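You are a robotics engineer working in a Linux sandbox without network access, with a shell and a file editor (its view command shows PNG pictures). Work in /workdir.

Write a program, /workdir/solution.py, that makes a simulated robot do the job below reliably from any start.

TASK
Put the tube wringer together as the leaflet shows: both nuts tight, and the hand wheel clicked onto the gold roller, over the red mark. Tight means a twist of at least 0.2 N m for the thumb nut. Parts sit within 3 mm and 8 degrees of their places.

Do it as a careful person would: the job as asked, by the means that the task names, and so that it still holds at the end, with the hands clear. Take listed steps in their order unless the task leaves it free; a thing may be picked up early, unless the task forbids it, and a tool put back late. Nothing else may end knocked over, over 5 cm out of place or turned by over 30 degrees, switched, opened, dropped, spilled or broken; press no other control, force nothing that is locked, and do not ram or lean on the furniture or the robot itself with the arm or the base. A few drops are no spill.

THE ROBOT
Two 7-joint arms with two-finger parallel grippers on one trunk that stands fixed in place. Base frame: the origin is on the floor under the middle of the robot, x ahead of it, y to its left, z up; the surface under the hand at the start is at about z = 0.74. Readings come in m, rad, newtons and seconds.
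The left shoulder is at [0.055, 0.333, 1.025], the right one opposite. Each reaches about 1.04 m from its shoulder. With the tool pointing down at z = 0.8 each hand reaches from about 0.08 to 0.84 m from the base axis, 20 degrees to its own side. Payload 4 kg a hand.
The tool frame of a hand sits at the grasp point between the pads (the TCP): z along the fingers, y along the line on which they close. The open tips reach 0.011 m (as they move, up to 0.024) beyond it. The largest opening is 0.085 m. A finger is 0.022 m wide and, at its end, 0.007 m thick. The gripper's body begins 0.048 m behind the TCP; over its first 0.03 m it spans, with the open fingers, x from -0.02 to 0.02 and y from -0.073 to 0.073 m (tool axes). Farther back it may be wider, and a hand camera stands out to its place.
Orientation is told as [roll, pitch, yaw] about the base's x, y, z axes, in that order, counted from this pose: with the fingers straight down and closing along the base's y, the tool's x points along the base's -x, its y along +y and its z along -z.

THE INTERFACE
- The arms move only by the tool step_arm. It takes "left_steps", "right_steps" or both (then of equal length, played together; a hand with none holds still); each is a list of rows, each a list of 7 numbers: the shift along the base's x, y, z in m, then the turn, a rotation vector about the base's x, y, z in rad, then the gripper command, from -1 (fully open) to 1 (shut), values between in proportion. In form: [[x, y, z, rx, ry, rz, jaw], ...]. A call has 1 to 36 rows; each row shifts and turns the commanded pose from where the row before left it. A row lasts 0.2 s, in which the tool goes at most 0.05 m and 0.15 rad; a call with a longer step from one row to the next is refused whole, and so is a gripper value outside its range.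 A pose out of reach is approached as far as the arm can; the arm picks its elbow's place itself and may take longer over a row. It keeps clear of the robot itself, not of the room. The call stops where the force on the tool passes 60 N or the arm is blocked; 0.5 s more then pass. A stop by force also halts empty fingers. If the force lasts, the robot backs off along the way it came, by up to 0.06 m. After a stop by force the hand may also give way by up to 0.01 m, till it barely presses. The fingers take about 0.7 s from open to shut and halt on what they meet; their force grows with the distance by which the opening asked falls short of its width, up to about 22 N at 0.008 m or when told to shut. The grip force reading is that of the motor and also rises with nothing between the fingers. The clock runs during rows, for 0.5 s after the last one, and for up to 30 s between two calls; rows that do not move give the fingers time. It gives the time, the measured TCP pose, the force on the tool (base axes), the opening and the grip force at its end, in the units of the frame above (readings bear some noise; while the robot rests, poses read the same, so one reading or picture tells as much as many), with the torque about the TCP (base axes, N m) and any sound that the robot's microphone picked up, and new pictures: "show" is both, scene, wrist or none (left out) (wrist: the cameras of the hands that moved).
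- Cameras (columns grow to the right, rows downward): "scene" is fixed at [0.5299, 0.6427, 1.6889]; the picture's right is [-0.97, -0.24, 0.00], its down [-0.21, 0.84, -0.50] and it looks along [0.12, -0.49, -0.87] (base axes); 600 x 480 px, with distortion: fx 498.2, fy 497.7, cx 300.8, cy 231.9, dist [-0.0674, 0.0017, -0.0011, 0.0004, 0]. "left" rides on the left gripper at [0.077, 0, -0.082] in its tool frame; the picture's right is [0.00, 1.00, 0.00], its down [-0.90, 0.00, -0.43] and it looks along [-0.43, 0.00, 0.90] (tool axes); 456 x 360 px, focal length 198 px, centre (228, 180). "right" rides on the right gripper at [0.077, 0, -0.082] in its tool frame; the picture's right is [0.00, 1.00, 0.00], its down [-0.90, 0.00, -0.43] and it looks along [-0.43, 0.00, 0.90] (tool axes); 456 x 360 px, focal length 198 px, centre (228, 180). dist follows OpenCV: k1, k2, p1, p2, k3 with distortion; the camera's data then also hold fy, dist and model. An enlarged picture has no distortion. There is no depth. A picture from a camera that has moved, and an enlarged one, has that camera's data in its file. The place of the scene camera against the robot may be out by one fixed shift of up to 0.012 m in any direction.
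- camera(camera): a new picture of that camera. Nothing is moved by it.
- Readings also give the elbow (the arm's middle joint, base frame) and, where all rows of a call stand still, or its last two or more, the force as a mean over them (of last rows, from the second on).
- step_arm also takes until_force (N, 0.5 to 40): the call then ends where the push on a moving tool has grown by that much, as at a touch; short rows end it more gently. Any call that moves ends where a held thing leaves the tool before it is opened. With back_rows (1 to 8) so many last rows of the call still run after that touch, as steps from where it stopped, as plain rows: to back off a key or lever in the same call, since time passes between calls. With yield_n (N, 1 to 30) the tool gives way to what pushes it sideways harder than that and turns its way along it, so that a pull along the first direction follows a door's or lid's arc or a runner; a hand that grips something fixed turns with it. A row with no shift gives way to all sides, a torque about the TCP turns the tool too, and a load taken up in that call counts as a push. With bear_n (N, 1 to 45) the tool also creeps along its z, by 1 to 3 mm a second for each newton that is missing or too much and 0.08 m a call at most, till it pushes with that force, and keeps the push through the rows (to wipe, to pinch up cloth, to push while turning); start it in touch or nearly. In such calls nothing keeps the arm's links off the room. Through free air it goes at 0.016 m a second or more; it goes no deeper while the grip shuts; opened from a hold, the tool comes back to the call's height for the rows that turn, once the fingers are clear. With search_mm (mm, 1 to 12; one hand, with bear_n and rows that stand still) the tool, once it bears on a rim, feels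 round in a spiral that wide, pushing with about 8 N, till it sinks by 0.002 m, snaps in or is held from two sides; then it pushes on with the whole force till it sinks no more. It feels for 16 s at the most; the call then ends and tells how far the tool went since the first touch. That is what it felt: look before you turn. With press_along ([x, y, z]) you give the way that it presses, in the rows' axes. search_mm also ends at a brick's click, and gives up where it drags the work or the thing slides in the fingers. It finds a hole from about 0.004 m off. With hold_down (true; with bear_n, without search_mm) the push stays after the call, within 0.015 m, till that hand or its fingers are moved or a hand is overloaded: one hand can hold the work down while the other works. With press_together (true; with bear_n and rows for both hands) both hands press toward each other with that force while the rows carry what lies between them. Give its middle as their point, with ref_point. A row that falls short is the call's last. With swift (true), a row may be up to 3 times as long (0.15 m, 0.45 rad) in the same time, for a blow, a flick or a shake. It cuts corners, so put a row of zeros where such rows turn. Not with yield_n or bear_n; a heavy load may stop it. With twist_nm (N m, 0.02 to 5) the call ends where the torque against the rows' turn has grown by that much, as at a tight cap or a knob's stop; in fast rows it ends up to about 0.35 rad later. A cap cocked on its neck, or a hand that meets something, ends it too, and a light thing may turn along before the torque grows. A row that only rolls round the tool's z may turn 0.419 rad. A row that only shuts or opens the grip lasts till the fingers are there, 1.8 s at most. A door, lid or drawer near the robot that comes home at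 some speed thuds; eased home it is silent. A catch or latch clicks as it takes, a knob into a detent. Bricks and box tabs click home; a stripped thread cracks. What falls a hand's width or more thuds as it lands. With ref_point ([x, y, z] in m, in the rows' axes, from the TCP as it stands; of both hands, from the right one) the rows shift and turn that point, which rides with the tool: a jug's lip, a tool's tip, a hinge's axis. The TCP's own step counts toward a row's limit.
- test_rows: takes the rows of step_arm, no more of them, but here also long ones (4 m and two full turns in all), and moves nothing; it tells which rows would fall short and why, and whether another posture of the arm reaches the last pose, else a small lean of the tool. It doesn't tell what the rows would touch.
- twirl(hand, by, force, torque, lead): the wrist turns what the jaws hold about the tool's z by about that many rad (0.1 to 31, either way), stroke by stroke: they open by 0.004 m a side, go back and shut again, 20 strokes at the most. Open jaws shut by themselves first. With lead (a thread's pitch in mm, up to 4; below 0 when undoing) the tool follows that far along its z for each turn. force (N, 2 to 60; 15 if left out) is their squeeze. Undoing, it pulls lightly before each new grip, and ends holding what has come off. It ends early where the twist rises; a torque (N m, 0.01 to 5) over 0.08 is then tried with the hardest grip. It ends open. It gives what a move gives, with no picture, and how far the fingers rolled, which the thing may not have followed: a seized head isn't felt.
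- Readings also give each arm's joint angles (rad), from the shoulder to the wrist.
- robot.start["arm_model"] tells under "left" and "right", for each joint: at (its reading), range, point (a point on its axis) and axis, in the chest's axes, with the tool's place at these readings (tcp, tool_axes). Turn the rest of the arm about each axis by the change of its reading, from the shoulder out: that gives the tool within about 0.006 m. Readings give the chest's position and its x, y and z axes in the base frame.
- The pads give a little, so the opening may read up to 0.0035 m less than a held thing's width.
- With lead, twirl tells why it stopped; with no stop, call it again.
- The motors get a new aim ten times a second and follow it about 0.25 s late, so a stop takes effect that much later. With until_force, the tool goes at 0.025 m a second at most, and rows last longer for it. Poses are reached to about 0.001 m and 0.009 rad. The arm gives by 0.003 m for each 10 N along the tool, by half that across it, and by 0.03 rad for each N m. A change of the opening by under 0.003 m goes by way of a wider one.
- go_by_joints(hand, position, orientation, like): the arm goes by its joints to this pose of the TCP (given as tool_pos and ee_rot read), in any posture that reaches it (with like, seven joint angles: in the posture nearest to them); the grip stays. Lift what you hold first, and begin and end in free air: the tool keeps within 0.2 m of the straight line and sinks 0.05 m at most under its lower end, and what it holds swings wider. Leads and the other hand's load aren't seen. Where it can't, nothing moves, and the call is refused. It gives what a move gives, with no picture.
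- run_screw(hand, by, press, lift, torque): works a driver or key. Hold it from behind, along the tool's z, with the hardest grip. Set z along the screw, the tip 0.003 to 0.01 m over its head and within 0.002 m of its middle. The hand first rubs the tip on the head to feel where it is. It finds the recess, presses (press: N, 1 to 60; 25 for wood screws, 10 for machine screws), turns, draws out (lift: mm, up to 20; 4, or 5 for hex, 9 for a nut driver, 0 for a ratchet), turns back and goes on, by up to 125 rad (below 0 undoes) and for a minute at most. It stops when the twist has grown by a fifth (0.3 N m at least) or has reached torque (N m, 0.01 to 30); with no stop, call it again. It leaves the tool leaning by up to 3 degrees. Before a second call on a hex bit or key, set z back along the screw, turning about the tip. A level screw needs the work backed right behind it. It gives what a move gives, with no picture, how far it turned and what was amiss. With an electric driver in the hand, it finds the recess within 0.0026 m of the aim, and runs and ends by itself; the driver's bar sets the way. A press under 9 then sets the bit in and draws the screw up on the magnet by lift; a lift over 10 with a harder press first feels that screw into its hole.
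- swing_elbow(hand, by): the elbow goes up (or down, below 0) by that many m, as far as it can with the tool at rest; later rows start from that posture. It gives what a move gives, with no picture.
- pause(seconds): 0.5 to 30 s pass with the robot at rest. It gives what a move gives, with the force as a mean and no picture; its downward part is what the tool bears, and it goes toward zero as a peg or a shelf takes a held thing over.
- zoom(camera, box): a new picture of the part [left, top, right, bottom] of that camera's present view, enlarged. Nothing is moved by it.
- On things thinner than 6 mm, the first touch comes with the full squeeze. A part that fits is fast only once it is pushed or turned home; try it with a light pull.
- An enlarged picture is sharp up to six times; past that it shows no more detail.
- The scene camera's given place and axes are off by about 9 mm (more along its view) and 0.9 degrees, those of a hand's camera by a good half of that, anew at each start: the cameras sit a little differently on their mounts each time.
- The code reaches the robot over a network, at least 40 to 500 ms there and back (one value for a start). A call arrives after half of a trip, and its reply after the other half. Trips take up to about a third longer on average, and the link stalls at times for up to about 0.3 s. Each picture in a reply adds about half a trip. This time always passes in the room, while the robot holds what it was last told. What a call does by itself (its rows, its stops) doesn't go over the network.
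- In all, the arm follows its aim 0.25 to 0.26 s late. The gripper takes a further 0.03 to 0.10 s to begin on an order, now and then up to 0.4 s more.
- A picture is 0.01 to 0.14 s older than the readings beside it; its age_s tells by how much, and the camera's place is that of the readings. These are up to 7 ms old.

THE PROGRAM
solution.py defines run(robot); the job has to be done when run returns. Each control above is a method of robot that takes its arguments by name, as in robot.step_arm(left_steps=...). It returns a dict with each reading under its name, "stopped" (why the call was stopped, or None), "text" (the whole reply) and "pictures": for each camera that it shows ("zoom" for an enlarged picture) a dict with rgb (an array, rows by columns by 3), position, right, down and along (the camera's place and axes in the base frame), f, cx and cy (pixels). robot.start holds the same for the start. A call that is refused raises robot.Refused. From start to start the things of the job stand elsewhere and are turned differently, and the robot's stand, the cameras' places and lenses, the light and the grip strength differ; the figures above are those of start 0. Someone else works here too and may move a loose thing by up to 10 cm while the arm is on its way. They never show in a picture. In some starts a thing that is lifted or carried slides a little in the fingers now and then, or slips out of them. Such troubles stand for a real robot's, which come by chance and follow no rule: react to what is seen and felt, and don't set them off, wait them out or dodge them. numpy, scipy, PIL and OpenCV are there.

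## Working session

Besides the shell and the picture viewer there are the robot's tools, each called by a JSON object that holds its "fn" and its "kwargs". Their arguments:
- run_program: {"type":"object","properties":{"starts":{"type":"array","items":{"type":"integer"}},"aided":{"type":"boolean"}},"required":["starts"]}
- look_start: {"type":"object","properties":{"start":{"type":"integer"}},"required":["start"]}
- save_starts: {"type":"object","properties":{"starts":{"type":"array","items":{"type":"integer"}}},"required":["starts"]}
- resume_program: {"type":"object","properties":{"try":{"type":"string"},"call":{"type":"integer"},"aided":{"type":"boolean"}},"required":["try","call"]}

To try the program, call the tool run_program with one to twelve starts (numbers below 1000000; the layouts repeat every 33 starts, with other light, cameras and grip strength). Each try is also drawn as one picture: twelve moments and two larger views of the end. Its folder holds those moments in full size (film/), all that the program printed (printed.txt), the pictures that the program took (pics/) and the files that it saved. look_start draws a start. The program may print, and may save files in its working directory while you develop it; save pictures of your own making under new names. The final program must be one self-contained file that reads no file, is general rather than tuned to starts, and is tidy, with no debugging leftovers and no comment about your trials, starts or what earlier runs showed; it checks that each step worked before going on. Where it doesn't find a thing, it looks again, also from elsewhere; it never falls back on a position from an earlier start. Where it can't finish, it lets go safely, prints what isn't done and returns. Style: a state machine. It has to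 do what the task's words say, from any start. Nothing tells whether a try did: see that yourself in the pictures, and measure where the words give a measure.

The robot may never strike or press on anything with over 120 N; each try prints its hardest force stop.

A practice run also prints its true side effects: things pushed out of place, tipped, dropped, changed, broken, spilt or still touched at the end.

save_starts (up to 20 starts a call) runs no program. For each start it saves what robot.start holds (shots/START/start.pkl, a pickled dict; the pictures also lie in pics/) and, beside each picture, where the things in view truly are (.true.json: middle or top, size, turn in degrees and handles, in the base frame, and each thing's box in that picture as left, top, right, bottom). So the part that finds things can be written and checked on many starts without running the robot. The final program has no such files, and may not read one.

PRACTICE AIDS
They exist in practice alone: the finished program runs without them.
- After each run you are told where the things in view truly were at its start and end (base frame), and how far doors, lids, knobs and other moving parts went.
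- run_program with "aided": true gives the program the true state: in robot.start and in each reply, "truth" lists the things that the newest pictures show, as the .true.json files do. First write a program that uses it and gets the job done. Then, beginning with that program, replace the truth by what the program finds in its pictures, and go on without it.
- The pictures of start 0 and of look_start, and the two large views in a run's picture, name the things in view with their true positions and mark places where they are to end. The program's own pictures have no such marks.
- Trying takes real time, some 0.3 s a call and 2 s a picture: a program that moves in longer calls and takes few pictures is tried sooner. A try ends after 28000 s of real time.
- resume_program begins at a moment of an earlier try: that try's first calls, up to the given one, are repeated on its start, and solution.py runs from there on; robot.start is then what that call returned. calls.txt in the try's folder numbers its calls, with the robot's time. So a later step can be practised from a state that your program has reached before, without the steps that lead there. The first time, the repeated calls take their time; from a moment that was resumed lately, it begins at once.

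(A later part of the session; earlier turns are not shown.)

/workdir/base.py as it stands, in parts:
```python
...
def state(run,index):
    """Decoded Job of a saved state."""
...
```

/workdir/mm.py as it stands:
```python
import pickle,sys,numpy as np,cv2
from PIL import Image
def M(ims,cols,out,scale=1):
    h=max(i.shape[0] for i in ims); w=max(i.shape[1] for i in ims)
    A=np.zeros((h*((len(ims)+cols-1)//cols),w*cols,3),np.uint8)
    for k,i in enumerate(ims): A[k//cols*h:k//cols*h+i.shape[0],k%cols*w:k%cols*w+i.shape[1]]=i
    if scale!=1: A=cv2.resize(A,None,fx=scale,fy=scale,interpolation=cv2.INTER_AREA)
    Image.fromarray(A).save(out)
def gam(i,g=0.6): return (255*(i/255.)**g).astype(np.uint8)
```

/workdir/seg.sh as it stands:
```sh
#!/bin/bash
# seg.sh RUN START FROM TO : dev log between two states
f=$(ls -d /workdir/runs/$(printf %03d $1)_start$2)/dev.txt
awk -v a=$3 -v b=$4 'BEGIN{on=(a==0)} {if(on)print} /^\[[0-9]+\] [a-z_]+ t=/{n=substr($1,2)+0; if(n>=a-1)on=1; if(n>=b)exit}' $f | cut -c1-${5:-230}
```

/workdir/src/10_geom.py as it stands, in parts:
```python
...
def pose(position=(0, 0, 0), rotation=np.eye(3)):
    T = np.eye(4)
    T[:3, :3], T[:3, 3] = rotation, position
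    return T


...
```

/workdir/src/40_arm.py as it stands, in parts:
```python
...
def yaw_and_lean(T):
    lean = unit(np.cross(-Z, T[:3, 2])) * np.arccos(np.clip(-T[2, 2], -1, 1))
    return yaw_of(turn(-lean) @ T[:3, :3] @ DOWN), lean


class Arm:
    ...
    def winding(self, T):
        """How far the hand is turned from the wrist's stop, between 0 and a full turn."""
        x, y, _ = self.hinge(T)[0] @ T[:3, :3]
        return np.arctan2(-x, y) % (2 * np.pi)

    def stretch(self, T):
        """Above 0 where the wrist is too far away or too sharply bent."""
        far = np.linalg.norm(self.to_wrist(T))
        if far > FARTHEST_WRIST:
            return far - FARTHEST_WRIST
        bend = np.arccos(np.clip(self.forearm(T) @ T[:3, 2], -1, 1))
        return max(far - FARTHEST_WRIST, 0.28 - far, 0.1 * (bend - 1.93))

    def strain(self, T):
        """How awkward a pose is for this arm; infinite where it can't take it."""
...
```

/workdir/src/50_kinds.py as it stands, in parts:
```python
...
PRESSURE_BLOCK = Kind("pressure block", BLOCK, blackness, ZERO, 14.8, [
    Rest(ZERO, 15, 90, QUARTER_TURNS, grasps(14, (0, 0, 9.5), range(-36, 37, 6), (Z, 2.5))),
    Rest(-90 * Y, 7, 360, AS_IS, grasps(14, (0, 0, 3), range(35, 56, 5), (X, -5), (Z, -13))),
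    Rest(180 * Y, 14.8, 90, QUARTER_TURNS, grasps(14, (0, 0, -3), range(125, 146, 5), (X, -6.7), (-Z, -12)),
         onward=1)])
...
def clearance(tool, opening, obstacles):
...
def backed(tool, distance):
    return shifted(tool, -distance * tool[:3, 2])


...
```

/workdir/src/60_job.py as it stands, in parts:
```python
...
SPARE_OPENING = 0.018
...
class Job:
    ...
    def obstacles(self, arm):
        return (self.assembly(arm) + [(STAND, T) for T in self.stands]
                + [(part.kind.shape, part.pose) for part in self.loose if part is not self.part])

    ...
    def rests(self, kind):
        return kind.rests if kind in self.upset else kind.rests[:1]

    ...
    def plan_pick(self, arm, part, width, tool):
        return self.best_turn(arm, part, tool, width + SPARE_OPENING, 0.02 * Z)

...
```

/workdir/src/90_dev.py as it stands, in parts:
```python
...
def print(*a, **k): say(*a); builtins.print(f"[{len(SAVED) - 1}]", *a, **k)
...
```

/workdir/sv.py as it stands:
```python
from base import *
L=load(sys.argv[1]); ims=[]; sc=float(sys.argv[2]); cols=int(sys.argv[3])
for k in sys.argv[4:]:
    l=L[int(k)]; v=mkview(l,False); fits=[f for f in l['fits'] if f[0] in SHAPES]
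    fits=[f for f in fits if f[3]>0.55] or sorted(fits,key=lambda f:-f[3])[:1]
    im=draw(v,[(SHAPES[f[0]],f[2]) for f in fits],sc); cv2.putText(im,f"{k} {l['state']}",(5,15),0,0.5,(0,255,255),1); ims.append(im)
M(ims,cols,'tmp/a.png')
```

```bash
cd /workdir && cat runs/013_start0/printed.txt | head -60; ./seg.sh 13 0 0 36 260
```

```text
[9] Trouble: no way to take the silver roller to its place
[21] Trouble: the part left the fingers
[38] Trouble: no way to take the pressure block to its place
[41] Trouble: no way to take the pressure block to its place
[44] Trouble: no way to take the pressure block to its place
[48] Trouble: the pressure block is not where it was seen
[51] Trouble: no way to take the pressure block to its place
[56] Trouble: no way to take the pressure block to its place
[60] Trouble: the pressure block is not where it was seen
[64] Trouble: the pressure block is not where it was seen
[67] Trouble: no way to take the pressure block to its place
[70] Trouble: no way to take the pressure block to its place
[74] Trouble: the pressure block is not where it was seen
[78] Trouble: the pressure block is not where it was seen
[82] Trouble: the pressure block is not where it was seen
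[85] Trouble: no pressure block was seen
[88] Trouble: no way to take the pressure block to its place
[91] Trouble: no pressure block was seen
[94] Trouble: no pressure block was seen
[97] Trouble: no pressure block was seen
[100] Trouble: no pressure block was seen
[103] Trouble: no pressure block was seen
[106] Trouble: no pressure block was seen
[109] Trouble: no pressure block was seen
[112] Trouble: no pressure block was seen
[115] Trouble: no way to take the pressure block to its place
[118] Trouble: no pressure block was seen
[121] Trouble: no pressure block was seen
[124] Trouble: no pressure block was seen
[128] Not fitted: pressure block, bridge, thumb nut, thumb nut, hand wheel.
[0] start t=16 cpu=0.0 
    fit#1 FRAME s=0.76 (0.7163,0.1246,0.7400,-89.9) d=[ 0.26 -5.16 -0.  ] [ 0.   -0.    0.26] [-1.36  6.26 -2.01  0.95  5.53 -2.17]
[1] calibrate t=38 cpu=1.2 
[1] find_frame t=38 cpu=5.9 
[2] survey t=114 cpu=71.8 thumb nut/0 1.09 (0.6375,0.2537,0.7470,-0.0); thumb nut/0 1.04 (0.8462,0.0443,0.7470,0.0); pressure block/0 0.99 (0.8048,0.3165,0.7550,85.0); bridge/0 0.90 (0.6592,0.4355,0.7400,103.9); pressure block/0 0.83 (0.7229,0.2820,0.7550,14.1
[3] choose t=114 cpu=0.1 gold roller/0 0.76 (0.6282,-0.1451,0.7609,-101.9) left cost 0.32 lean 7/0 spot None
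    view#11 true [([0.626, -0.156, 0.761], 26.0)]
    spot#12 0 0.71 (0.6283,-0.1455,0.7609,-101.2)
[4] approach t=133 cpu=1.5 
    feel [-4.33  1.09 29.25] -> [-0.93 -0.31 -1.05] F [-0.2  0.7  0.1]
[5] pick t=142 cpu=0.0 w 0.0264 q [ 0.61  1.28 -0.54  0.5   0.6   1.33  0.89]
[6] carry_over t=145 cpu=0.0 w 0.0261 q [ 0.15  1.17 -0.61  0.59  0.55  1.48  1.09]
    view#13 true [([0.716, 0.115, 0.843], -179.0)]
    fit#13 GOLD s=0.72 (0.7157,0.1258,0.8435,-89.9) d=[-1.04 -0.15  0.29] [-0.   -0.65  0.02] 
    fit#13 GOLD s=0.74 (0.7157,0.1257,0.8439,-89.8) d=[-0.96 -0.16  0.72] [ 0.   -1.08  0.03] 
     > 156s F [-1.7  0.4  0.5] T [-0.11, 0.01, -0.05] w 0.0261 (0.7166,0.1238,0.7918,-89.9) stopped in row 35 (left hand): TOUCH
    feel [ 0.11 -0.17 62.35] -> [-0.14  0.14 -0.26] F [-1.7  0.4  0.5]
[7] insert t=156 cpu=0.3 
     > 164s F [-0.1 -0.4  0.6] T [0.03, 0.0, -0.01] w 0.0 (0.7170,0.1260,0.8116,-89.9) stopped in row 12 (left hand): TOUCH
    feel [-0.26  0.42 23.46] -> [0.64 1.22 7.76] F [-0.1 -0.4  0.6]
[8] press_home t=165 cpu=0.0 
[9] choose t=165 cpu=3.8 
Trouble: no way to take the silver roller to its place
[10] recover t=176 cpu=0.0 
    view#14 true [([0.692, -0.158, 0.761], 169.0)]
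[11] survey t=234 cpu=50.9 thumb nut/0 1.06 (0.6379,0.2538,0.7470,-0.0); thumb nut/0 1.04 (0.8471,0.0454,0.7470,-0.0); bridge/0 0.90 (0.6595,0.4356,0.7400,103.9); pressure block/0 0.83 (0.7235,0.2819,0.7550,19.4); pressure block/0 0.82 (0.8046,0.3171,0.7550,-3
    fit#20 FRAME s=0.79 (0.7164,0.1246,0.7400,-90.1) d=[-0.03  0.05 -0.  ] [ 0.   -0.   -0.22] [-1.03  3.28  0.23  3.56  3.28  1.15]
[12] calibrate t=264 cpu=1.4 
[12] choose t=264 cpu=1.7 silver roller/0 0.73 (0.6923,-0.1584,0.7609,78.3) right cost 1.10 lean 0/21 spot None
    spot#25 0 0.83 (0.6921,-0.1581,0.7609,78.5)
[13] approach t=270 cpu=0.9 
    feel [-2.84  1.46 28.22] -> [-0.84 -0.64 -0.28] F [-0.7  0.9 -1.5]
[14] pick t=281 cpu=0.1 w 0.0261 q [ 0.17  1.07 -0.24  0.92  0.23  1.17 -2.15]
[15] carry_over t=288 cpu=0.0 w 0.0261 q [ 0.6   1.26 -0.62  0.43  0.87  1.29  0.68]
    view#26 true [([0.718, 0.123, 0.844], 0.0)]
    fit#26 SILVER s=0.60 (0.7172,0.1254,0.8455,-90.4) d=[1.45 0.03 0.23] [-0.    0.49 -0.17] 
    fit#26 SILVER s=0.65 (0.7183,0.1222,0.8421,-91.0) d=[ 4.63 -0.11 -3.34] [ 0.   -1.63  0.03] 
     > 291s F [-0.8 -0.7  0. ] T [-0.05, 0.01, 0.06] w 0.0261 (0.7107,0.1248,0.8446,90.3) stopped in row 10 (right hand): TOUCH
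    feel [ 0.47 -0.18 35.57] -> [ 1.09  0.4  27.7 ] F [-0.8 -0.7  0. ]
    view#27 true [([0.714, 0.121, 0.843], -17.0)]
    fit#27 SILVER s=0.63 (0.7140,0.1216,0.8427,-90.3) d=[ 1.67 -0.13  0.13] [ 0.   -0.53  0.19] 
    fit#27 SILVER s=0.64 (0.7144,0.1214,0.8416,-92.5) d=[ 1.9  -0.18 -1.09] [ 0.01 -7.12  0.25] 
     > 301s F [ 0.7 -0.1  0.4] T [0.01, -0.02, 0.04] w 0.0261 (0.7106,0.1270,0.8447,90.0) stopped in row 8 (right hand): TOUCH
    feel [ 1.33 -0.12 36.72] -> [ 0.28  0.14 27.84] F [ 0.7 -0.1  0.4]
     > 307s F [-0.6  0.1 -0.5] T [0.01, 0.0, 0.0] w 0.0261 (0.7102,0.1265,0.8164,91.0) the right tool went since the first touch: [-0.0004, -0.0006, -0.0282] | stopped in row 3 (right hand): it sank and bears again, or is held from two sides; the commanded pos
[16] insert t=307 cpu=0.5 
     > 315s F [-0.1 -1.1  1.1] T [-0.01, -0.03, 0.0] w 0.0002 (0.7133,0.1253,0.8381,90.9) stopped in row 13 (right hand): TOUCH
    feel [-1.8   1.35 24.83] -> [-0.1  -1.45  7.03] F [-0.1 -1.1  1.1]
[17] press_home t=316 cpu=0.0 
[18] choose t=323 cpu=1.5 pressure block/0 0.83 (0.7235,0.2819,0.7550,19.4) left cost 0.38 lean 0/0 spot None
    view#28 true [([0.723, 0.283, 0.755], 16.0), ([0.805, 0.317, 0.755], 85.0)]
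    spot#29 0 0.85 (0.7230,0.2828,0.7550,15.9)
[19] approach t=329 cpu=0.5 
    feel [-1.24 -0.6  27.73] -> [-1.74 -1.   -0.87] F [-0.4 -0.2  0.3]
[20] pick t=335 cpu=0.0 w 0.0142 q [-0.1   1.13 -0.5   0.84  0.47  1.26  1.  ]
     > 338s F [ 0.2 -0.6 -0.6] T [0.02, -0.01, -0.01] w 0.0 (0.7180,0.1851,0.9181,-7.8) heard: thud | stopped in row 15 (left hand): the held thing left the tool; the commanded pose is now the measured one
[21] carry_over t=338 cpu=0.0 w 0.0 q [ 0.14  1.05 -0.3   0.58  0.25  1.54 -0.16]
Trouble: the part left the fingers
[22] recover t=345 cpu=0.0 
    view#30 true [([0.732, 0.352, 0.747], 115.0), ([0.805, 0.317, 0.755], 85.0)]
[23] survey t=415 cpu=65.9 thumb nut/0 1.04 (0.6374,0.2539,0.7470,-0.0); thumb nut/0 1.04 (0.8475,0.0445,0.7470,-0.0); bridge/0 0.91 (0.6593,0.4354,0.7400,103.9); pressure block/0 0.90 (0.8047,0.3170,0.7550,-2.7); pressure block/1 0.82 (0.7318,0.3526,0.7470,-6
[24] choose t=415 cpu=0.8 pressure block/0 0.90 (0.8047,0.3170,0.7550,-2.7) left cost 1.00 lean 24/24 spot None
    spot#37 2 0.94 (0.8043,0.3170,0.7548,175.5); 0 0.92 (0.8043,0.3163,0.7550,85.7); 1 0.54 (0.8042,0.3245,0.7470,-92.2); 1 0.52 (0.8040,0.3140,0.7470,86.2)
[25] approach t=433 cpu=2.6 
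[26] choose t=433 cpu=2.0 pressure block/2 0.90 (0.8043,0.3170,0.7548,-4.5) left cost 2.53 lean 55/35 spot pressure block/1 1.00 (0.5667,0.3248,0.7470,89.9)
    spot#39 0 0.80 (0.8041,0.3166,0.7550,-4.4); 2 0.59 (0.8049,0.3165,0.7548,-95.2); 1 0.51 (0.8009,0.3169,0.7550,-6.5); 2 0.50 (0.8184,0.3146,0.7548,-98.7)
[27] approach t=442 cpu=2.9 
[28] choose t=442 cpu=0.8 pressure block/0 0.90 (0.8041,0.3166,0.7550,175.6) left cost 1.00 lean 24/24 spot None
    spot#41 2 0.93 (0.8045,0.3176,0.7548,175.9); 0 0.93 (0.8045,0.3170,0.7550,85.9); 1 0.52 (0.8048,0.3237,0.7470,-93.0); 1 0.39 (0.7967,0.3177,0.7470,-3.5)
[29] approach t=450 cpu=2.5 
[30] choose t=450 cpu=2.5 pressure block/2 0.90 (0.8045,0.3176,0.7548,175.9) left cost 2.53 lean 55/35 spot pressure block/1 1.00 (0.5667,0.3248,0.7470,89.9)
    spot#43 0 0.79 (0.8039,0.3168,0.7550,-5.6); 2 0.60 (0.8047,0.3163,0.7548,170.2); 1 0.53 (0.8005,0.3168,0.7550,-4.5); 2 0.50 (0.8186,0.3156,0.7548,177.2)
[31] approach t=460 cpu=3.6 
[32] choose t=460 cpu=0.9 pressure block/0 0.90 (0.8039,0.3168,0.7550,-5.6) left cost 1.00 lean 24/24 spot None
    spot#45 0 0.93 (0.8043,0.3168,0.7550,85.4); 2 0.90 (0.8043,0.3172,0.7548,175.3); 1 0.50 (0.8049,0.3236,0.7470,-94.5); 1 0.41 (0.8038,0.3094,0.7470,84.8)
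[33] approach t=469 cpu=2.9 
    feel [-9.88 -1.38 25.41] -> [-1.08 -0.58 -0.79] F [0.4 0.8 0.7]
[34] pick t=478 cpu=0.0 w 0.0141 q [-0.03  0.99 -0.08  1.16  0.07  0.58  0.04]
[35] carry_over t=481 cpu=0.0 w 0.0141 q [ 0.33  0.74  0.08  1.42  0.12  0.58 -0.38]
    view#46 true [([0.732, 0.352, 0.747], 115.0), ([0.717, 0.174, 0.847], 90.0)]
    fit#46 BLOCK s=0.91 (0.7171,0.1743,0.8464,0.2) d=[ 0.28 -0.   -0.12] [ 0.   -0.07 -0.01] 
    fit#46 BLOCK s=0.92 (0.7170,0.1743,0.8458,0.2) d=[ 0.18  0.   -0.74] [-0.   -0.17  0.  ] 
     > 488s F [ 0.1 -0.3  0.6] T [-0.01, 0.02, -0.01] w 0.0141 (0.7095,0.1752,0.8660,-0.0) stopped in row 6 (left hand): TOUCH
    feel [ 0.66  0.3  18.01] -> [ 0.45 -0.1  13.71] F [ 0.1 -0.3  0.6]
    view#47 true [([0.732, 0.352, 0.747], 115.0), ([0.716, 0.174, 0.844], 90.0)]
    fit#47 BLOCK s=0.91 (0.7161,0.1740,0.8442,-0.2) d=[-0.02 -0.   -0.08] [0.   0.04 0.03] 
    fit#47 BLOCK s=0.84 (0.7169,0.1740,0.8441,-0.2) d=[ 0.78 -0.   -0.15] [ 0.   -3.44  0.02] 
     > 496s F [ 0.9 -0.6  1.3] T [-0.02, -0.01, 0.0] w 0.0141 (0.7094,0.1757,0.8516,0.0) stopped in row 14 (left hand): TOUCH
    feel [ 0.   -0.07 17.5 ] -> [-0.03 -0.37 -0.8 ] F [ 0.9 -0.6  1.3]
[36] insert t=496 cpu=0.4 
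```

```bash
cd /workdir && grep -E "^\[(2|11|23)\] survey" runs/013_start0/dev.txt; ./seg.sh 13 0 37 66 420 | grep -v "^     >"
```

```text
[2] survey t=114 cpu=71.8 thumb nut/0 1.09 (0.6375,0.2537,0.7470,-0.0); thumb nut/0 1.04 (0.8462,0.0443,0.7470,0.0); pressure block/0 0.99 (0.8048,0.3165,0.7550,85.0); bridge/0 0.90 (0.6592,0.4355,0.7400,103.9); pressure block/0 0.83 (0.7229,0.2820,0.7550,14.1); hand wheel/0 0.81 (0.7636,-0.1724,0.7688,-101.4); silver roller/0 0.80 (0.6930,-0.1592,0.7529,78.4); gold roller/0 0.76 (0.6282,-0.1451,0.7609,-101.9)
[11] survey t=234 cpu=50.9 thumb nut/0 1.06 (0.6379,0.2538,0.7470,-0.0); thumb nut/0 1.04 (0.8471,0.0454,0.7470,-0.0); bridge/0 0.90 (0.6595,0.4356,0.7400,103.9); pressure block/0 0.83 (0.7235,0.2819,0.7550,19.4); pressure block/0 0.82 (0.8046,0.3171,0.7550,-3.6); hand wheel/0 0.76 (0.7655,-0.1752,0.7608,-100.0); silver roller/0 0.73 (0.6923,-0.1584,0.7609,78.3)
[23] survey t=415 cpu=65.9 thumb nut/0 1.04 (0.6374,0.2539,0.7470,-0.0); thumb nut/0 1.04 (0.8475,0.0445,0.7470,-0.0); bridge/0 0.91 (0.6593,0.4354,0.7400,103.9); pressure block/0 0.90 (0.8047,0.3170,0.7550,-2.7); pressure block/1 0.82 (0.7318,0.3526,0.7470,-63.0); hand wheel/0 0.76 (0.7632,-0.1721,0.7688,-100.9)
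    feel [ 0.49  0.32 25.04] -> [1.19 0.62 7.84] F [-0.5  0.2  0.6]
[37] press_home t=504 cpu=0.0 
[38] choose t=504 cpu=65.3 
Trouble: no way to take the pressure block to its place
[39] recover t=541 cpu=0.0 
    view#48 true [([0.732, 0.352, 0.747], 115.0), ([0.716, 0.176, 0.821], 90.0)]
[40] survey t=613 cpu=65.9 thumb nut/0 1.07 (0.6374,0.2536,0.7470,0.0); thumb nut/0 1.05 (0.8463,0.0442,0.7470,0.0); bridge/0 0.92 (0.6593,0.4354,0.7400,103.9); hand wheel/0 0.80 (0.7637,-0.1724,0.7688,-101.7); pressure block/1 0.72 (0.7337,0.3528,0.7550,-63.6)
[41] choose t=613 cpu=67.3 
Trouble: no way to take the pressure block to its place
[42] recover t=649 cpu=0.0 
[43] survey t=721 cpu=67.3 thumb nut/0 1.06 (0.6380,0.2538,0.7470,-0.0); thumb nut/0 1.03 (0.8463,0.0445,0.7470,-0.0); bridge/0 0.90 (0.6592,0.4356,0.7400,103.9); hand wheel/0 0.80 (0.7639,-0.1723,0.7688,-101.5); pressure block/1 0.62 (0.7777,-0.1801,0.7470,75.3)
[44] choose t=721 cpu=68.0 
Trouble: no way to take the pressure block to its place
[45] recover t=759 cpu=0.0 
[46] survey t=824 cpu=62.5 thumb nut/0 1.05 (0.6378,0.2537,0.7470,0.0); thumb nut/0 1.02 (0.8470,0.0440,0.7470,0.0); bridge/0 0.90 (0.6598,0.4355,0.7400,103.9); hand wheel/0 0.76 (0.7641,-0.1726,0.7688,-100.9); pressure block/0 0.61 (0.6784,0.0365,0.7550,1.1)
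[47] choose t=824 cpu=1.0 pressure block/0 0.61 (0.6784,0.0365,0.7550,1.1) left cost 0.38 lean 0/0 spot None
    spot#67 0 0.38 (0.6928,0.0316,0.7630,90.1); 0 0.35 (0.6796,0.0345,0.7550,1.2); 1 0.33 (0.6767,0.0392,0.7470,-81.6); 2 0.31 (0.6795,0.0276,0.7548,177.4)
[48] approach t=842 cpu=3.2 
Trouble: the pressure block is not where it was seen
[49] recover t=853 cpu=0.0 
[50] survey t=923 cpu=66.8 thumb nut/0 1.08 (0.6377,0.2540,0.7470,-0.0); thumb nut/0 1.02 (0.8461,0.0443,0.7470,-0.0); bridge/0 0.92 (0.6594,0.4354,0.7400,103.9); hand wheel/0 0.82 (0.7638,-0.1724,0.7688,-101.9); pressure block/1 0.59 (0.7320,0.3521,0.7470,-63.1)
[51] choose t=923 cpu=67.3 
Trouble: no way to take the pressure block to its place
[52] recover t=959 cpu=0.0 
[53] survey t=1030 cpu=67.0 thumb nut/0 1.06 (0.6374,0.2539,0.7470,-0.0); thumb nut/0 1.00 (0.8463,0.0444,0.7470,-0.0); bridge/0 0.91 (0.6590,0.4355,0.7400,103.9); hand wheel/0 0.80 (0.7638,-0.1723,0.7688,-102.4); pressure block/0 0.60 (0.7560,0.0404,0.7550,-1.7)
[54] choose t=1049 cpu=2.3 pressure block/0 0.60 (0.7560,0.0404,0.7550,-1.7) right cost 1.53 lean 30/30 spot None
    spot#81 0 0.54 (0.7529,0.0333,0.7550,10.3); 0 0.50 (0.7385,0.0331,0.7550,0.8); 2 0.30 (0.7539,0.0316,0.7548,-95.6); 1 0.26 (0.7437,0.0296,0.7470,16.1)
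[55] approach t=1055 cpu=2.9 
[56] choose t=1055 cpu=26.2 
Trouble: no way to take the pressure block to its place
[57] recover t=1092 cpu=0.0 
[58] survey t=1168 cpu=67.1 thumb nut/0 1.09 (0.8474,0.0448,0.7470,-0.0); thumb nut/0 1.01 (0.6379,0.2538,0.7470,-0.0); bridge/0 0.90 (0.6595,0.4354,0.7400,103.8); hand wheel/0 0.80 (0.7649,-0.1727,0.7688,-101.7); pressure block/0 0.61 (0.7546,0.2063,0.7550,7.5)
[59] choose t=1168 cpu=0.7 pressure block/0 0.61 (0.7546,0.2063,0.7550,7.5) left cost 0.63 lean 12/12 spot None
    spot#89 0 0.43 (0.7538,0.2127,0.7550,92.3); 0 0.26 (0.7391,0.2112,0.7550,6.1); 1 0.21 (0.7592,0.2109,0.7470,129.6); 1 0.20 (0.7602,0.2327,0.7470,-119.1)
[60] approach t=1185 cpu=2.5 
Trouble: the pressure block is not where it was seen
[61] recover t=1195 cpu=0.0 
[62] survey t=1263 cpu=63.0 thumb nut/0 1.05 (0.6377,0.2539,0.7470,-0.0); thumb nut/0 1.04 (0.8465,0.0443,0.7470,0.0); bridge/0 0.92 (0.6598,0.4356,0.7400,103.9); hand wheel/0 0.81 (0.7641,-0.1724,0.7688,-101.7); pressure block/0 0.54 (0.7397,0.0273,0.7550,6.3)
[63] choose t=1279 cpu=1.8 pressure block/0 0.54 (0.7397,0.0273,0.7550,6.3) right cost 1.55 lean 30/30 spot None
    spot#97 0 0.51 (0.7372,0.0316,0.7630,0.3); 0 0.48 (0.7515,0.0318,0.7550,-0.3); 1 0.24 (0.7501,0.0149,0.7470,84.6); 0 0.24 (0.7518,0.0507,0.7550,23.0)
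[64] approach t=1286 cpu=2.8 
Trouble: the pressure block is not where it was seen
[65] recover t=1296 cpu=0.0 
[66] survey t=1363 cpu=64.4 thumb nut/0 1.07 (0.6381,0.2540,0.7470,0.0); thumb nut/0 1.07 (0.8468,0.0441,0.7470,0.0); bridge/0 0.89 (0.6596,0.4351,0.7400,104.0); hand wheel/0 0.76 (0.7645,-0.1722,0.7688,-101.3); pressure block/1 0.57 (0.9285,-0.1113,0.7470,-96.5)
```

View /workdir/runs/013_start0/film.png

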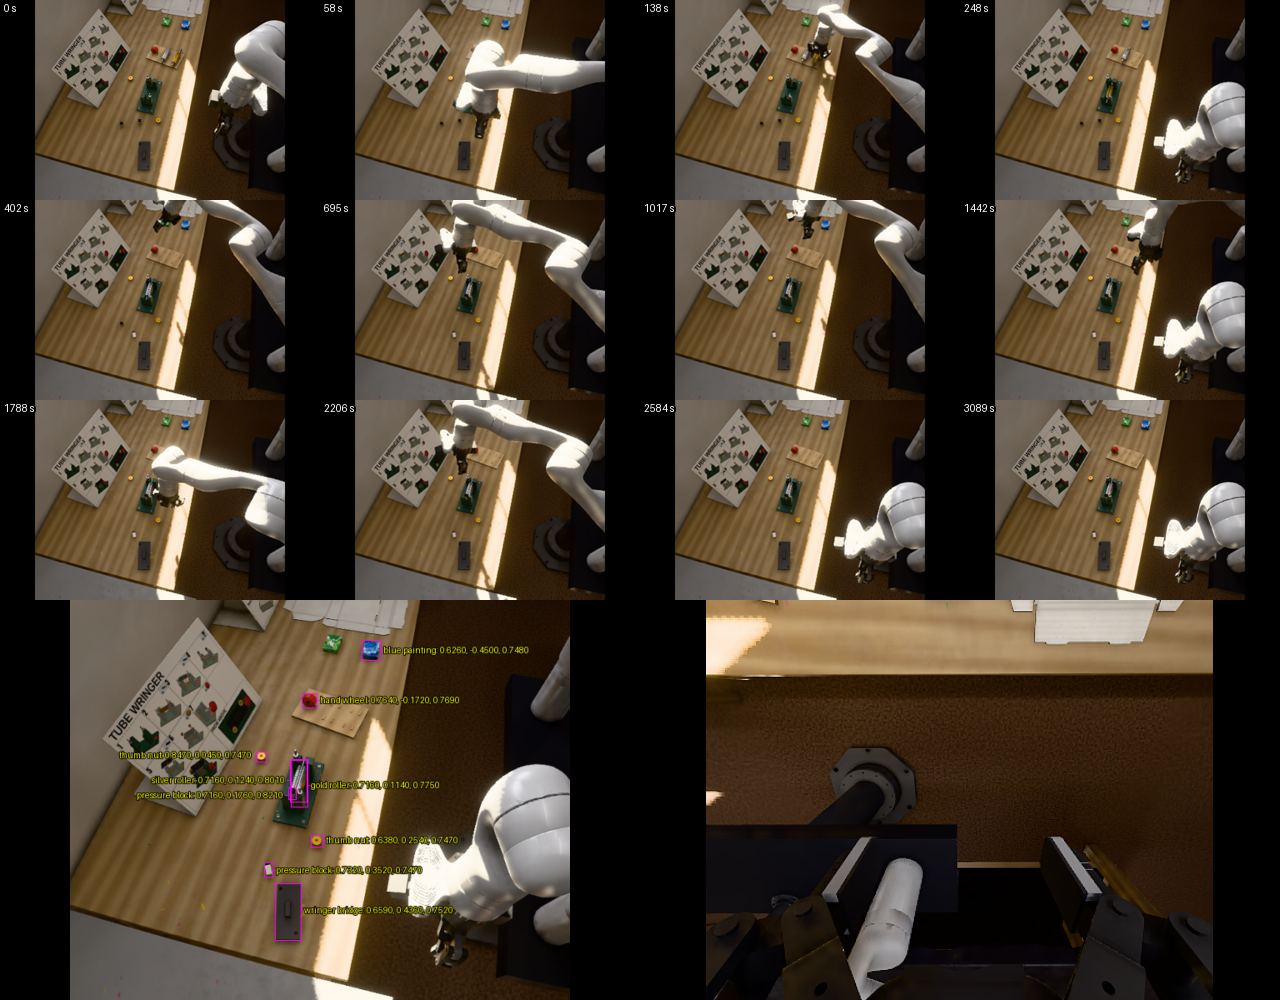

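```bash
cd /workdir && cat > t16.py <<'E'
from base import *
j=state('13:0',38)
p=[p for p in j.loose if p.kind is PRESSURE_BLOCK][0]; j.part=p
print(p.pose, p.kind.rests.index(p.rest))
for arm in j.arms:
    for w,tool in p.rest.grasps:
        T=p.pose@tool
        obs=j.obstacles(arm)
        print(arm.side, 'lean %.0f'%np.degrees(np.linalg.norm(yaw_and_lean(T)[1])), 'strain %.2f'%arm.strain(T), 'stretch %.3f'%arm.stretch(T), 'wind %.2f'%arm.winding(T), 'clear', [round(clearance(backed(T,b),w+SPARE_OPENING,obs)*1000,1) for b in (0,.022,.045)], 'table only', round(clearance(T,w+SPARE_OPENING,[])*1000,1), 'pick %.2f'%j.plan_pick(arm,p,w,tool)[0])
E
python3 t16.py; python3 sv.py 13:0 1 4 30 31 32 33 34 35 36 37
```

```text
[[-0.     -0.8907  0.4546  0.7318]
 [-0.     -0.4546 -0.8907  0.3526]
 [ 1.     -0.      0.      0.747 ]
 [ 0.      0.      0.      1.    ]] 1
left lean 55 strain inf stretch 0.100 wind 2.14 clear [np.float64(-16.9), np.float64(-4.3), np.float64(6.7)] table only -16.9 pick inf
left lean 55 strain inf stretch 0.100 wind 5.28 clear [np.float64(2.6), np.float64(15.2), np.float64(6.7)] table only 2.6 pick inf
left lean 50 strain inf stretch 0.087 wind 2.14 clear [np.float64(-5.0), np.float64(9.1), np.float64(15.0)] table only -5.0 pick inf
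left lean 50 strain inf stretch 0.087 wind 5.28 clear [np.float64(2.7), np.float64(16.8), np.float64(15.0)] table only 2.7 pick inf
left lean 45 strain inf stretch 0.073 wind 2.14 clear [np.float64(2.7), np.float64(18.3), np.float64(32.2)] table only 2.7 pick inf
left lean 45 strain inf stretch 0.073 wind 5.29 clear [np.float64(2.7), np.float64(18.3), np.float64(32.2)] table only 2.7 pick inf
left lean 40 strain inf stretch 0.059 wind 2.14 clear [np.float64(2.8), np.float64(19.6), np.float64(37.3)] table only 2.8 pick inf
left lean 40 strain inf stretch 0.059 wind 5.29 clear [np.float64(2.8), np.float64(19.6), np.float64(37.3)] table only 2.8 pick inf
left lean 35 strain inf stretch 0.045 wind 2.14 clear [np.float64(2.8), np.float64(20.9), np.float64(39.7)] table only 2.8 pick inf
left lean 35 strain inf stretch 0.045 wind 5.28 clear [np.float64(2.8), np.float64(20.9), np.float64(39.7)] table only 2.8 pick inf
right lean 55 strain inf stretch 0.186 wind 1.62 clear [np.float64(-16.9), np.float64(-4.3), np.float64(6.8)] table only -16.9 pick inf
right lean 55 strain inf stretch 0.186 wind 4.77 clear [np.float64(2.6), np.float64(15.2), np.float64(6.8)] table only 2.6 pick inf
right lean 50 strain inf stretch 0.185 wind 1.59 clear [np.float64(-5.0), np.float64(9.1), np.float64(14.9)] table only -5.0 pick inf
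right lean 50 strain inf stretch 0.185 wind 4.73 clear [np.float64(2.7), np.float64(16.8), np.float64(14.9)] table only 2.7 pick inf
right lean 45 strain inf stretch 0.185 wind 1.55 clear [np.float64(2.7), np.float64(18.3), np.float64(32.2)] table only 2.7 pick inf
right lean 45 strain inf stretch 0.185 wind 4.69 clear [np.float64(2.7), np.float64(18.3), np.float64(32.2)] table only 2.7 pick inf
right lean 40 strain inf stretch 0.186 wind 1.51 clear [np.float64(2.8), np.float64(19.6), np.float64(37.3)] table only 2.8 pick inf
right lean 40 strain inf stretch 0.186 wind 4.65 clear [np.float64(2.8), np.float64(19.6), np.float64(37.3)] table only 2.8 pick inf
right lean 35 strain inf stretch 0.189 wind 1.47 clear [np.float64(2.8), np.float64(20.9), np.float64(39.4)] table only 2.8 pick inf
right lean 35 strain inf stretch 0.189 wind 4.61 clear [np.float64(2.8), np.float64(20.9), np.float64(39.7)] table only 2.8 pick inf
```

View /workdir/tmp/a.png

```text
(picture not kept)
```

```bash
cd /workdir; for d in runs/*; do if grep -q "left the tool" $d/dev.txt 2>/dev/null; then echo "== $d"; grep -A6 "left the tool" $d/dev.txt | cut -c1-260 | grep -v "feel\|fit#" | head -7; fi; done; for s in 1 3 4 6 16; do echo "-- $s"; cat runs/013_start$s/printed.txt; done
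```

```text
== runs/010_start4
     > 312s F [ 0.  -0.1  0.2] T [-0.05, -0.01, 0.0] w 0.0001 (0.5133,0.0576,0.9027,-66.1) heard: thud | stopped in row 17 (left hand): the held thing left the tool; the commanded pose is now the measured one
[36] carry_over t=312 cpu=0.1 w 0.0001 q [ 0.29  0.69 -0.44  1.41  0.31  1.11  0.38]
Trouble: the part left the fingers
[37] recover t=315 cpu=0.0 
[38] survey t=344 cpu=15.3 thumb nut 1.13 (0.4989,0.0497,0.7470,0.0); thumb nut 1.03 (0.7623,0.1665,0.7470,0.0); hand wheel 0.78 (0.6360,-0.2419,0.7608,-111.9)
[39] choose t=344 cpu=3.2 thumb nut left cost 0.33 lean 0 spot None
    view#43 true [([0.499, 0.05, 0.747], -166.0), ([0.762, 0.167, 0.747], 30.0)]
== runs/010_start7
     > 320s F [-1.4 -3.   0.5] T [0.32, -0.13, 0.03] w 0.0001 (0.6494,0.0508,0.8998,-34.8) stopped in row 8 (left hand): the held thing left the tool; the commanded pose is now the measured one
[36] carry_over t=320 cpu=0.3 w 0.0001 q [ 0.26  0.93 -0.47  0.94  0.39  1.27 -0.03]
Trouble: the part left the fingers
[37] recover t=322 cpu=0.0 
[38] survey t=351 cpu=17.1 thumb nut 0.98 (0.7760,0.1633,0.7470,0.0); thumb nut 0.98 (0.7899,0.0609,0.7470,-0.0); hand wheel 0.82 (0.7688,-0.2130,0.7608,-91.4)
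[39] choose t=351 cpu=3.0 thumb nut left cost 1.12 lean 3 spot None
    view#45 true [([0.791, 0.06, 0.747], -17.0), ([0.776, 0.163, 0.747], -7.0)]
== runs/013_start0
     > 338s F [ 0.2 -0.6 -0.6] T [0.02, -0.01, -0.01] w 0.0 (0.7180,0.1851,0.9181,-7.8) heard: thud | stopped in row 15 (left hand): the held thing left the tool; the commanded pose is now the measured one
[21] carry_over t=338 cpu=0.0 w 0.0 q [ 0.14  1.05 -0.3   0.58  0.25  1.54 -0.16]
Trouble: the part left the fingers
[22] recover t=345 cpu=0.0 
    view#30 true [([0.732, 0.352, 0.747], 115.0), ([0.805, 0.317, 0.755], 85.0)]
[23] survey t=415 cpu=65.9 thumb nut/0 1.04 (0.6374,0.2539,0.7470,-0.0); thumb nut/0 1.04 (0.8475,0.0445,0.7470,-0.0); bridge/0 0.91 (0.6593,0.4354,0.7400,103.9); pressure block/0 0.90 (0.8047,0.3170,0.7550,-2.7); pressure block/1 0.82 (0.7318,0.3526,0.7470,-6
[24] choose t=415 cpu=0.8 pressure block/0 0.90 (0.8047,0.3170,0.7550,-2.7) left cost 1.00 lean 24/24 spot None
== runs/013_start3
     > 324s F [-0.7 -0.6  0.9] T [0.04, -0.01, -0.02] w 0.0 (0.5725,0.0171,0.8995,-62.4) heard: thud | stopped in row 8 (left hand): the held thing left the tool; the commanded pose is now the measured one
[36] carry_over t=324 cpu=0.0 w 0.0 q [ 0.27  0.9  -0.65  1.09  0.52  1.3   0.23]
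Trouble: the part left the fingers
[37] recover t=331 cpu=0.0 
    view#29 true [([0.638, 0.018, 0.747], 107.0), ([0.643, -0.075, 0.747], -51.0)]
[38] survey t=381 cpu=40.2 thumb nut/0 1.10 (0.6385,0.0176,0.7470,-0.0); thumb nut/0 1.03 (0.6436,-0.0754,0.7470,-0.0); hand wheel/0 0.79 (0.5376,-0.2216,0.7688,-89.6)
[39] choose t=381 cpu=2.0 thumb nut/0 1.10 (0.6385,0.0176,0.7470,-0.0) left cost 0.17 lean 0/0 spot None
-- 1
[34] Trouble: the thumb nut is not where it was seen
[58] The tube wringer is assembled.
-- 3
[36] Trouble: the part left the fingers
[70] The tube wringer is assembled.
-- 4
[54] The tube wringer is assembled.
-- 6
[54] The tube wringer is assembled.
-- 16
[56] The tube wringer is assembled.
```

```bash
cd /workdir && for s in 1 3 4 6 16; do echo "-- $s"; grep -B1 -E "^\[[0-9]+\] press_home" runs/013_start$s/dev.txt | grep feel | sed 's/.*->//' | cut -c1-24 | tr '\n' ' '; echo; grep -E "^\[[0-9]+\] (choose)" runs/013_start$s/dev.txt | cut -c1-200; done; ./seg.sh 13 4 30 34 300
```

```text
-- 1
 [-0.14  0.05  8.09] F [  [0.95 0.13 8.01] F [-0.  [-0.21 -0.53  7.65] F [  [-0.68 -0.71  7.86] F [  [ 0.64 -0.49  7.85] F [  [-0.59  0.23  9.05] F [  [-0.27  0.02  9.25] F [  [-0.39 -7.82 -0.44] F [ 
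[3] choose t=123 cpu=0.1 gold roller/0 0.69 (0.5200,-0.2487,0.7609,-116.5) left cost 0.30 lean 7/0 spot None
[9] choose t=205 cpu=1.7 silver roller/0 0.71 (0.5792,-0.2727,0.7609,67.6) right cost 0.63 lean 0/0 spot None
[15] choose t=246 cpu=2.2 pressure block/0 0.93 (0.3679,-0.0539,0.7550,69.4) right cost 0.18 lean 0/0 spot None
[21] choose t=283 cpu=1.1 pressure block/0 0.95 (0.5911,-0.1050,0.7550,10.4) right cost 0.18 lean 0/0 spot None
[27] choose t=319 cpu=0.3 bridge/0 0.96 (0.4587,0.2056,0.7400,84.2) right cost 0.07 lean 0/0 spot None
[33] choose t=362 cpu=4.2 thumb nut/0 1.12 (0.6351,-0.0623,0.7470,-0.0) right cost 0.17 lean 0/0 spot None
[37] choose t=442 cpu=3.7 thumb nut/0 1.10 (0.5905,-0.0129,0.7470,-0.0) right cost 0.17 lean 0/0 spot None
[44] choose t=709 cpu=1.8 thumb nut/0 1.04 (0.6182,-0.1551,0.7470,0.0) right cost 0.17 lean 0/0 spot None
[51] choose t=982 cpu=0.6 hand wheel/0 0.77 (0.6474,-0.2999,0.7688,-111.7) right cost 0.86 lean 16/16 spot None
-- 3
 [-0.41 -0.01  7.85] F [  [0.97 0.68 8.01] F [0.5  [-0.29  1.18  7.59] F [  [ 0.34 -0.65  7.95] F [  [0.26 0.28 8.2 ] F [0.3  [-0.78  1.14  9.17] F [  [-1.05  0.29  9.21] F [  [-0.89 -8.22  0.41] F [ 
[3] choose t=116 cpu=0.1 gold roller/0 0.71 (0.4013,-0.2227,0.7609,-92.0) left cost 0.13 lean 0/0 spot None
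[9] choose t=164 cpu=0.1 silver roller/0 0.82 (0.4630,-0.2222,0.7609,92.1) left cost 0.13 lean 0/0 spot None
[15] choose t=196 cpu=1.1 pressure block/0 0.91 (0.3999,0.2484,0.7550,17.7) left cost 0.18 lean 0/0 spot None
[21] choose t=229 cpu=0.8 pressure block/0 0.77 (0.3264,0.0688,0.7550,0.0) left cost 0.18 lean 0/0 spot None
[27] choose t=277 cpu=0.2 bridge/0 0.90 (0.5453,0.2730,0.7400,17.1) left cost 0.07 lean 0/0 spot None
[33] choose t=308 cpu=2.3 thumb nut/0 1.07 (0.6165,0.0066,0.7470,0.0) left cost 0.17 lean 0/0 spot None
[39] choose t=381 cpu=2.0 thumb nut/0 1.10 (0.6385,0.0176,0.7470,-0.0) left cost 0.17 lean 0/0 spot None
[41] choose t=398 cpu=1.5 thumb nut/0 1.03 (0.6436,-0.0754,0.7470,-0.0) left cost 0.29 lean 0/0 spot None
[48] choose t=674 cpu=12.1 thumb nut/2 1.10 (0.6382,0.0179,0.7470,20.0) left cost 3.19 lean 50/40 spot thumb nut/1 1.00 (0.6164,0.1749,0.7524,90.0)
[52] choose t=713 cpu=2.7 thumb nut/1 1.10 (0.6164,0.1749,0.7524,90.0) left cost 2.18 lean 35/55 spot thumb nut/0 1.00 (0.6164,0.1749,0.7470,-90.0)
[56] choose t=750 cpu=0.8 thumb nut/0 1.10 (0.6164,0.1749,0.7470,180.0) left cost 0.17 lean 0/0 spot None
[63] choose t=1070 cpu=1.6 hand wheel/0 0.79 (0.5376,-0.2216,0.7688,-89.6) right cost 1.36 lean 16/16 spot None
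-- 4
 [-0.49 -0.07  7.79] F [  [0.41 0.85 8.3 ] F [0.5  [-0.47  0.44  8.  ] F [  [ 0.09 -1.58  7.38] F [  [0.03 1.24 8.15] F [-1.  [-0.42  0.58  9.16] F [  [ 1.26 -0.26  9.19] F [  [-0.06 -8.1   0.54] F [ 
[3] choose t=116 cpu=0.1 gold roller/0 0.69 (0.5070,-0.1892,0.7609,-108.4) left cost 0.13 lean 0/0 spot None
[9] choose t=168 cpu=0.1 silver roller/0 0.77 (0.5660,-0.2127,0.7609,69.2) left cost 0.32 lean 7/0 spot None
[15] choose t=204 cpu=1.6 pressure block/0 0.79 (0.6278,0.1968,0.7550,74.1) left cost 0.18 lean 0/0 spot None
[21] choose t=237 cpu=0.7 pressure block/0 0.88 (0.4521,0.1983,0.7550,15.7) left cost 0.18 lean 0/0 spot None
[27] choose t=282 cpu=0.2 bridge/0 0.97 (0.4828,0.3472,0.7400,0.6) left cost 0.07 lean 0/0 spot None
[33] choose t=316 cpu=5.6 thumb nut/0 1.13 (0.4727,0.0359,0.7470,0.0) left cost 0.17 lean 0/0 spot None
[40] choose t=568 cpu=4.0 thumb nut/0 1.02 (0.7620,0.1662,0.7470,-0.0) left cost 1.46 lean 3/3 spot None
[47] choose t=837 cpu=1.9 hand wheel/0 0.75 (0.6357,-0.2398,0.7688,-112.4) right cost 1.36 lean 16/16 spot None
-- 6
 [ 0.16 -0.56  7.91] F [  [ 0.35 -0.92  7.85] F [  [ 0.38 -0.6   7.43] F [  [ 0.12 -0.09  7.64] F [  [-0.6  -0.46  8.1 ] F [  [ 0.22 -0.37  8.97] F [  [-0.26  0.51  8.98] F [  [ 1.41 -8.02 -0.41] F [ 
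[3] choose t=115 cpu=0.1 gold roller/0 0.67 (0.4702,-0.1980,0.7609,-79.5) left cost 0.13 lean 0/0 spot None
[9] choose t=165 cpu=0.1 silver roller/0 0.88 (0.5351,-0.1834,0.7609,102.5) left cost 0.17 lean 0/0 spot None
[15] choose t=194 cpu=1.5 pressure block/0 0.85 (0.6856,0.1666,0.7550,51.4) left cost 0.18 lean 0/0 spot None
[21] choose t=227 cpu=0.6 pressure block/0 0.92 (0.6724,0.1175,0.7550,69.9) left cost 0.18 lean 0/0 spot None
[27] choose t=260 cpu=0.2 bridge/0 0.89 (0.5664,0.2249,0.7400,20.8) left cost 0.07 lean 0/0 spot None
[33] choose t=291 cpu=2.6 thumb nut/0 1.10 (0.6721,0.0094,0.7470,-0.0) left cost 0.17 lean 0/0 spot None
[40] choose t=537 cpu=1.9 thumb nut/0 1.11 (0.4831,0.0581,0.7470,0.0) left cost 0.28 lean 0/0 spot None
[47] choose t=802 cpu=1.8 hand wheel/0 0.79 (0.6066,-0.1678,0.7688,-77.6) right cost 1.36 lean 16/16 spot None
-- 16
 [0.13 0.63 8.05] F [-0.  [1.28 0.11 7.47] F [-0.  [ 1.1  -0.12  7.63] F [  [0.25 0.9  7.72] F [0.4  [ 1.31 -0.08  7.98] F [  [-0.47 -0.56  8.95] F [  [-0.76  0.3   9.12] F [  [ 0.87 -8.15  0.27] F [ 
[3] choose t=115 cpu=0.2 gold roller/0 0.71 (0.6249,-0.1562,0.7609,-103.4) right cost 0.25 lean 0/0 spot None
[9] choose t=165 cpu=0.4 silver roller/0 0.83 (0.6877,-0.1712,0.7609,76.3) right cost 0.25 lean 0/7 spot None
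[15] choose t=196 cpu=1.7 pressure block/0 0.60 (0.5442,0.1574,0.7550,5.4) right cost 0.53 lean 6/6 spot None
[21] choose t=236 cpu=1.0 pressure block/0 0.57 (0.5388,-0.0357,0.7550,26.9) right cost 0.18 lean 0/0 spot None
[23] choose t=242 cpu=1.1 pressure block/0 0.57 (0.5286,-0.0413,0.7550,109.3) right cost 0.18 lean 0/0 spot None
[29] choose t=301 cpu=1.9 bridge/0 0.73 (0.6901,0.2712,0.7400,28.9) left cost 0.62 lean 0/0 spot None
[35] choose t=335 cpu=2.9 thumb nut/0 0.96 (0.5412,0.0738,0.7470,0.0) left cost 0.17 lean 0/0 spot None
[42] choose t=584 cpu=2.2 thumb nut/0 1.10 (0.7617,0.0476,0.7470,-0.0) left cost 1.68 lean 6/6 spot None
[49] choose t=842 cpu=0.4 hand wheel/0 0.70 (0.7590,-0.1883,0.7688,-104.2) right cost 1.06 lean 16/16 spot None
[30] carry_over t=300 cpu=0.0 w 0.0138 q [ 0.19  0.92 -0.8   1.15  0.63  1.3   0.64]
    view#26 true [([0.568, 0.026, 0.875], -90.0)]
    fit#26 BRIDGE s=0.73 (0.5678,0.0258,0.8627,90.4) d=[ 0.03 -0.02  0.4 ] [ 0.08 -0.31  0.14] 
    fit#26 BRIDGE s=0.75 (0.5678,0.0257,0.8629,90.4) d=[ 0.01 -0.02  0.54] [ 0.24 -0.32  0.13] 
     > 306s F [-1.1  0.7  0.6] T [-0.04, 0.01, 0.05] w 0.0138 (0.5668,0.0246,0.8722,-90.0) stopped in row 15 (left hand): TOUCH
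    feel [-0.1  -0.53 21.5 ] -> [-0.07  0.73  0.4 ] F [-1.1  0.7  0.6]
[31] insert t=306 cpu=0.2 
     > 314s F [-1.1 -0.1 -0.2] T [0.03, 0.03, 0.0] w 0.0 (0.5661,0.0249,0.8855,-89.5) stopped in row 12 (left hand): TOUCH
    feel [-0.57  0.84 24.95] -> [0.03 1.24 8.15] F [-1.1 -0.1 -0.2]
[32] press_home t=316 cpu=0.0 
[33] choose t=316 cpu=5.6 thumb nut/0 1.13 (0.4727,0.0359,0.7470,0.0) left cost 0.17 lean 0/0 spot None
    view#27 true [([0.473, 0.036, 0.747], 138.0), ([0.762, 0.167, 0.747], 30.0)]
    spot#28 0 0.94 (0.4732,0.0363,0.7470,-0.0)
[34] approach t=327 cpu=0.6 
```

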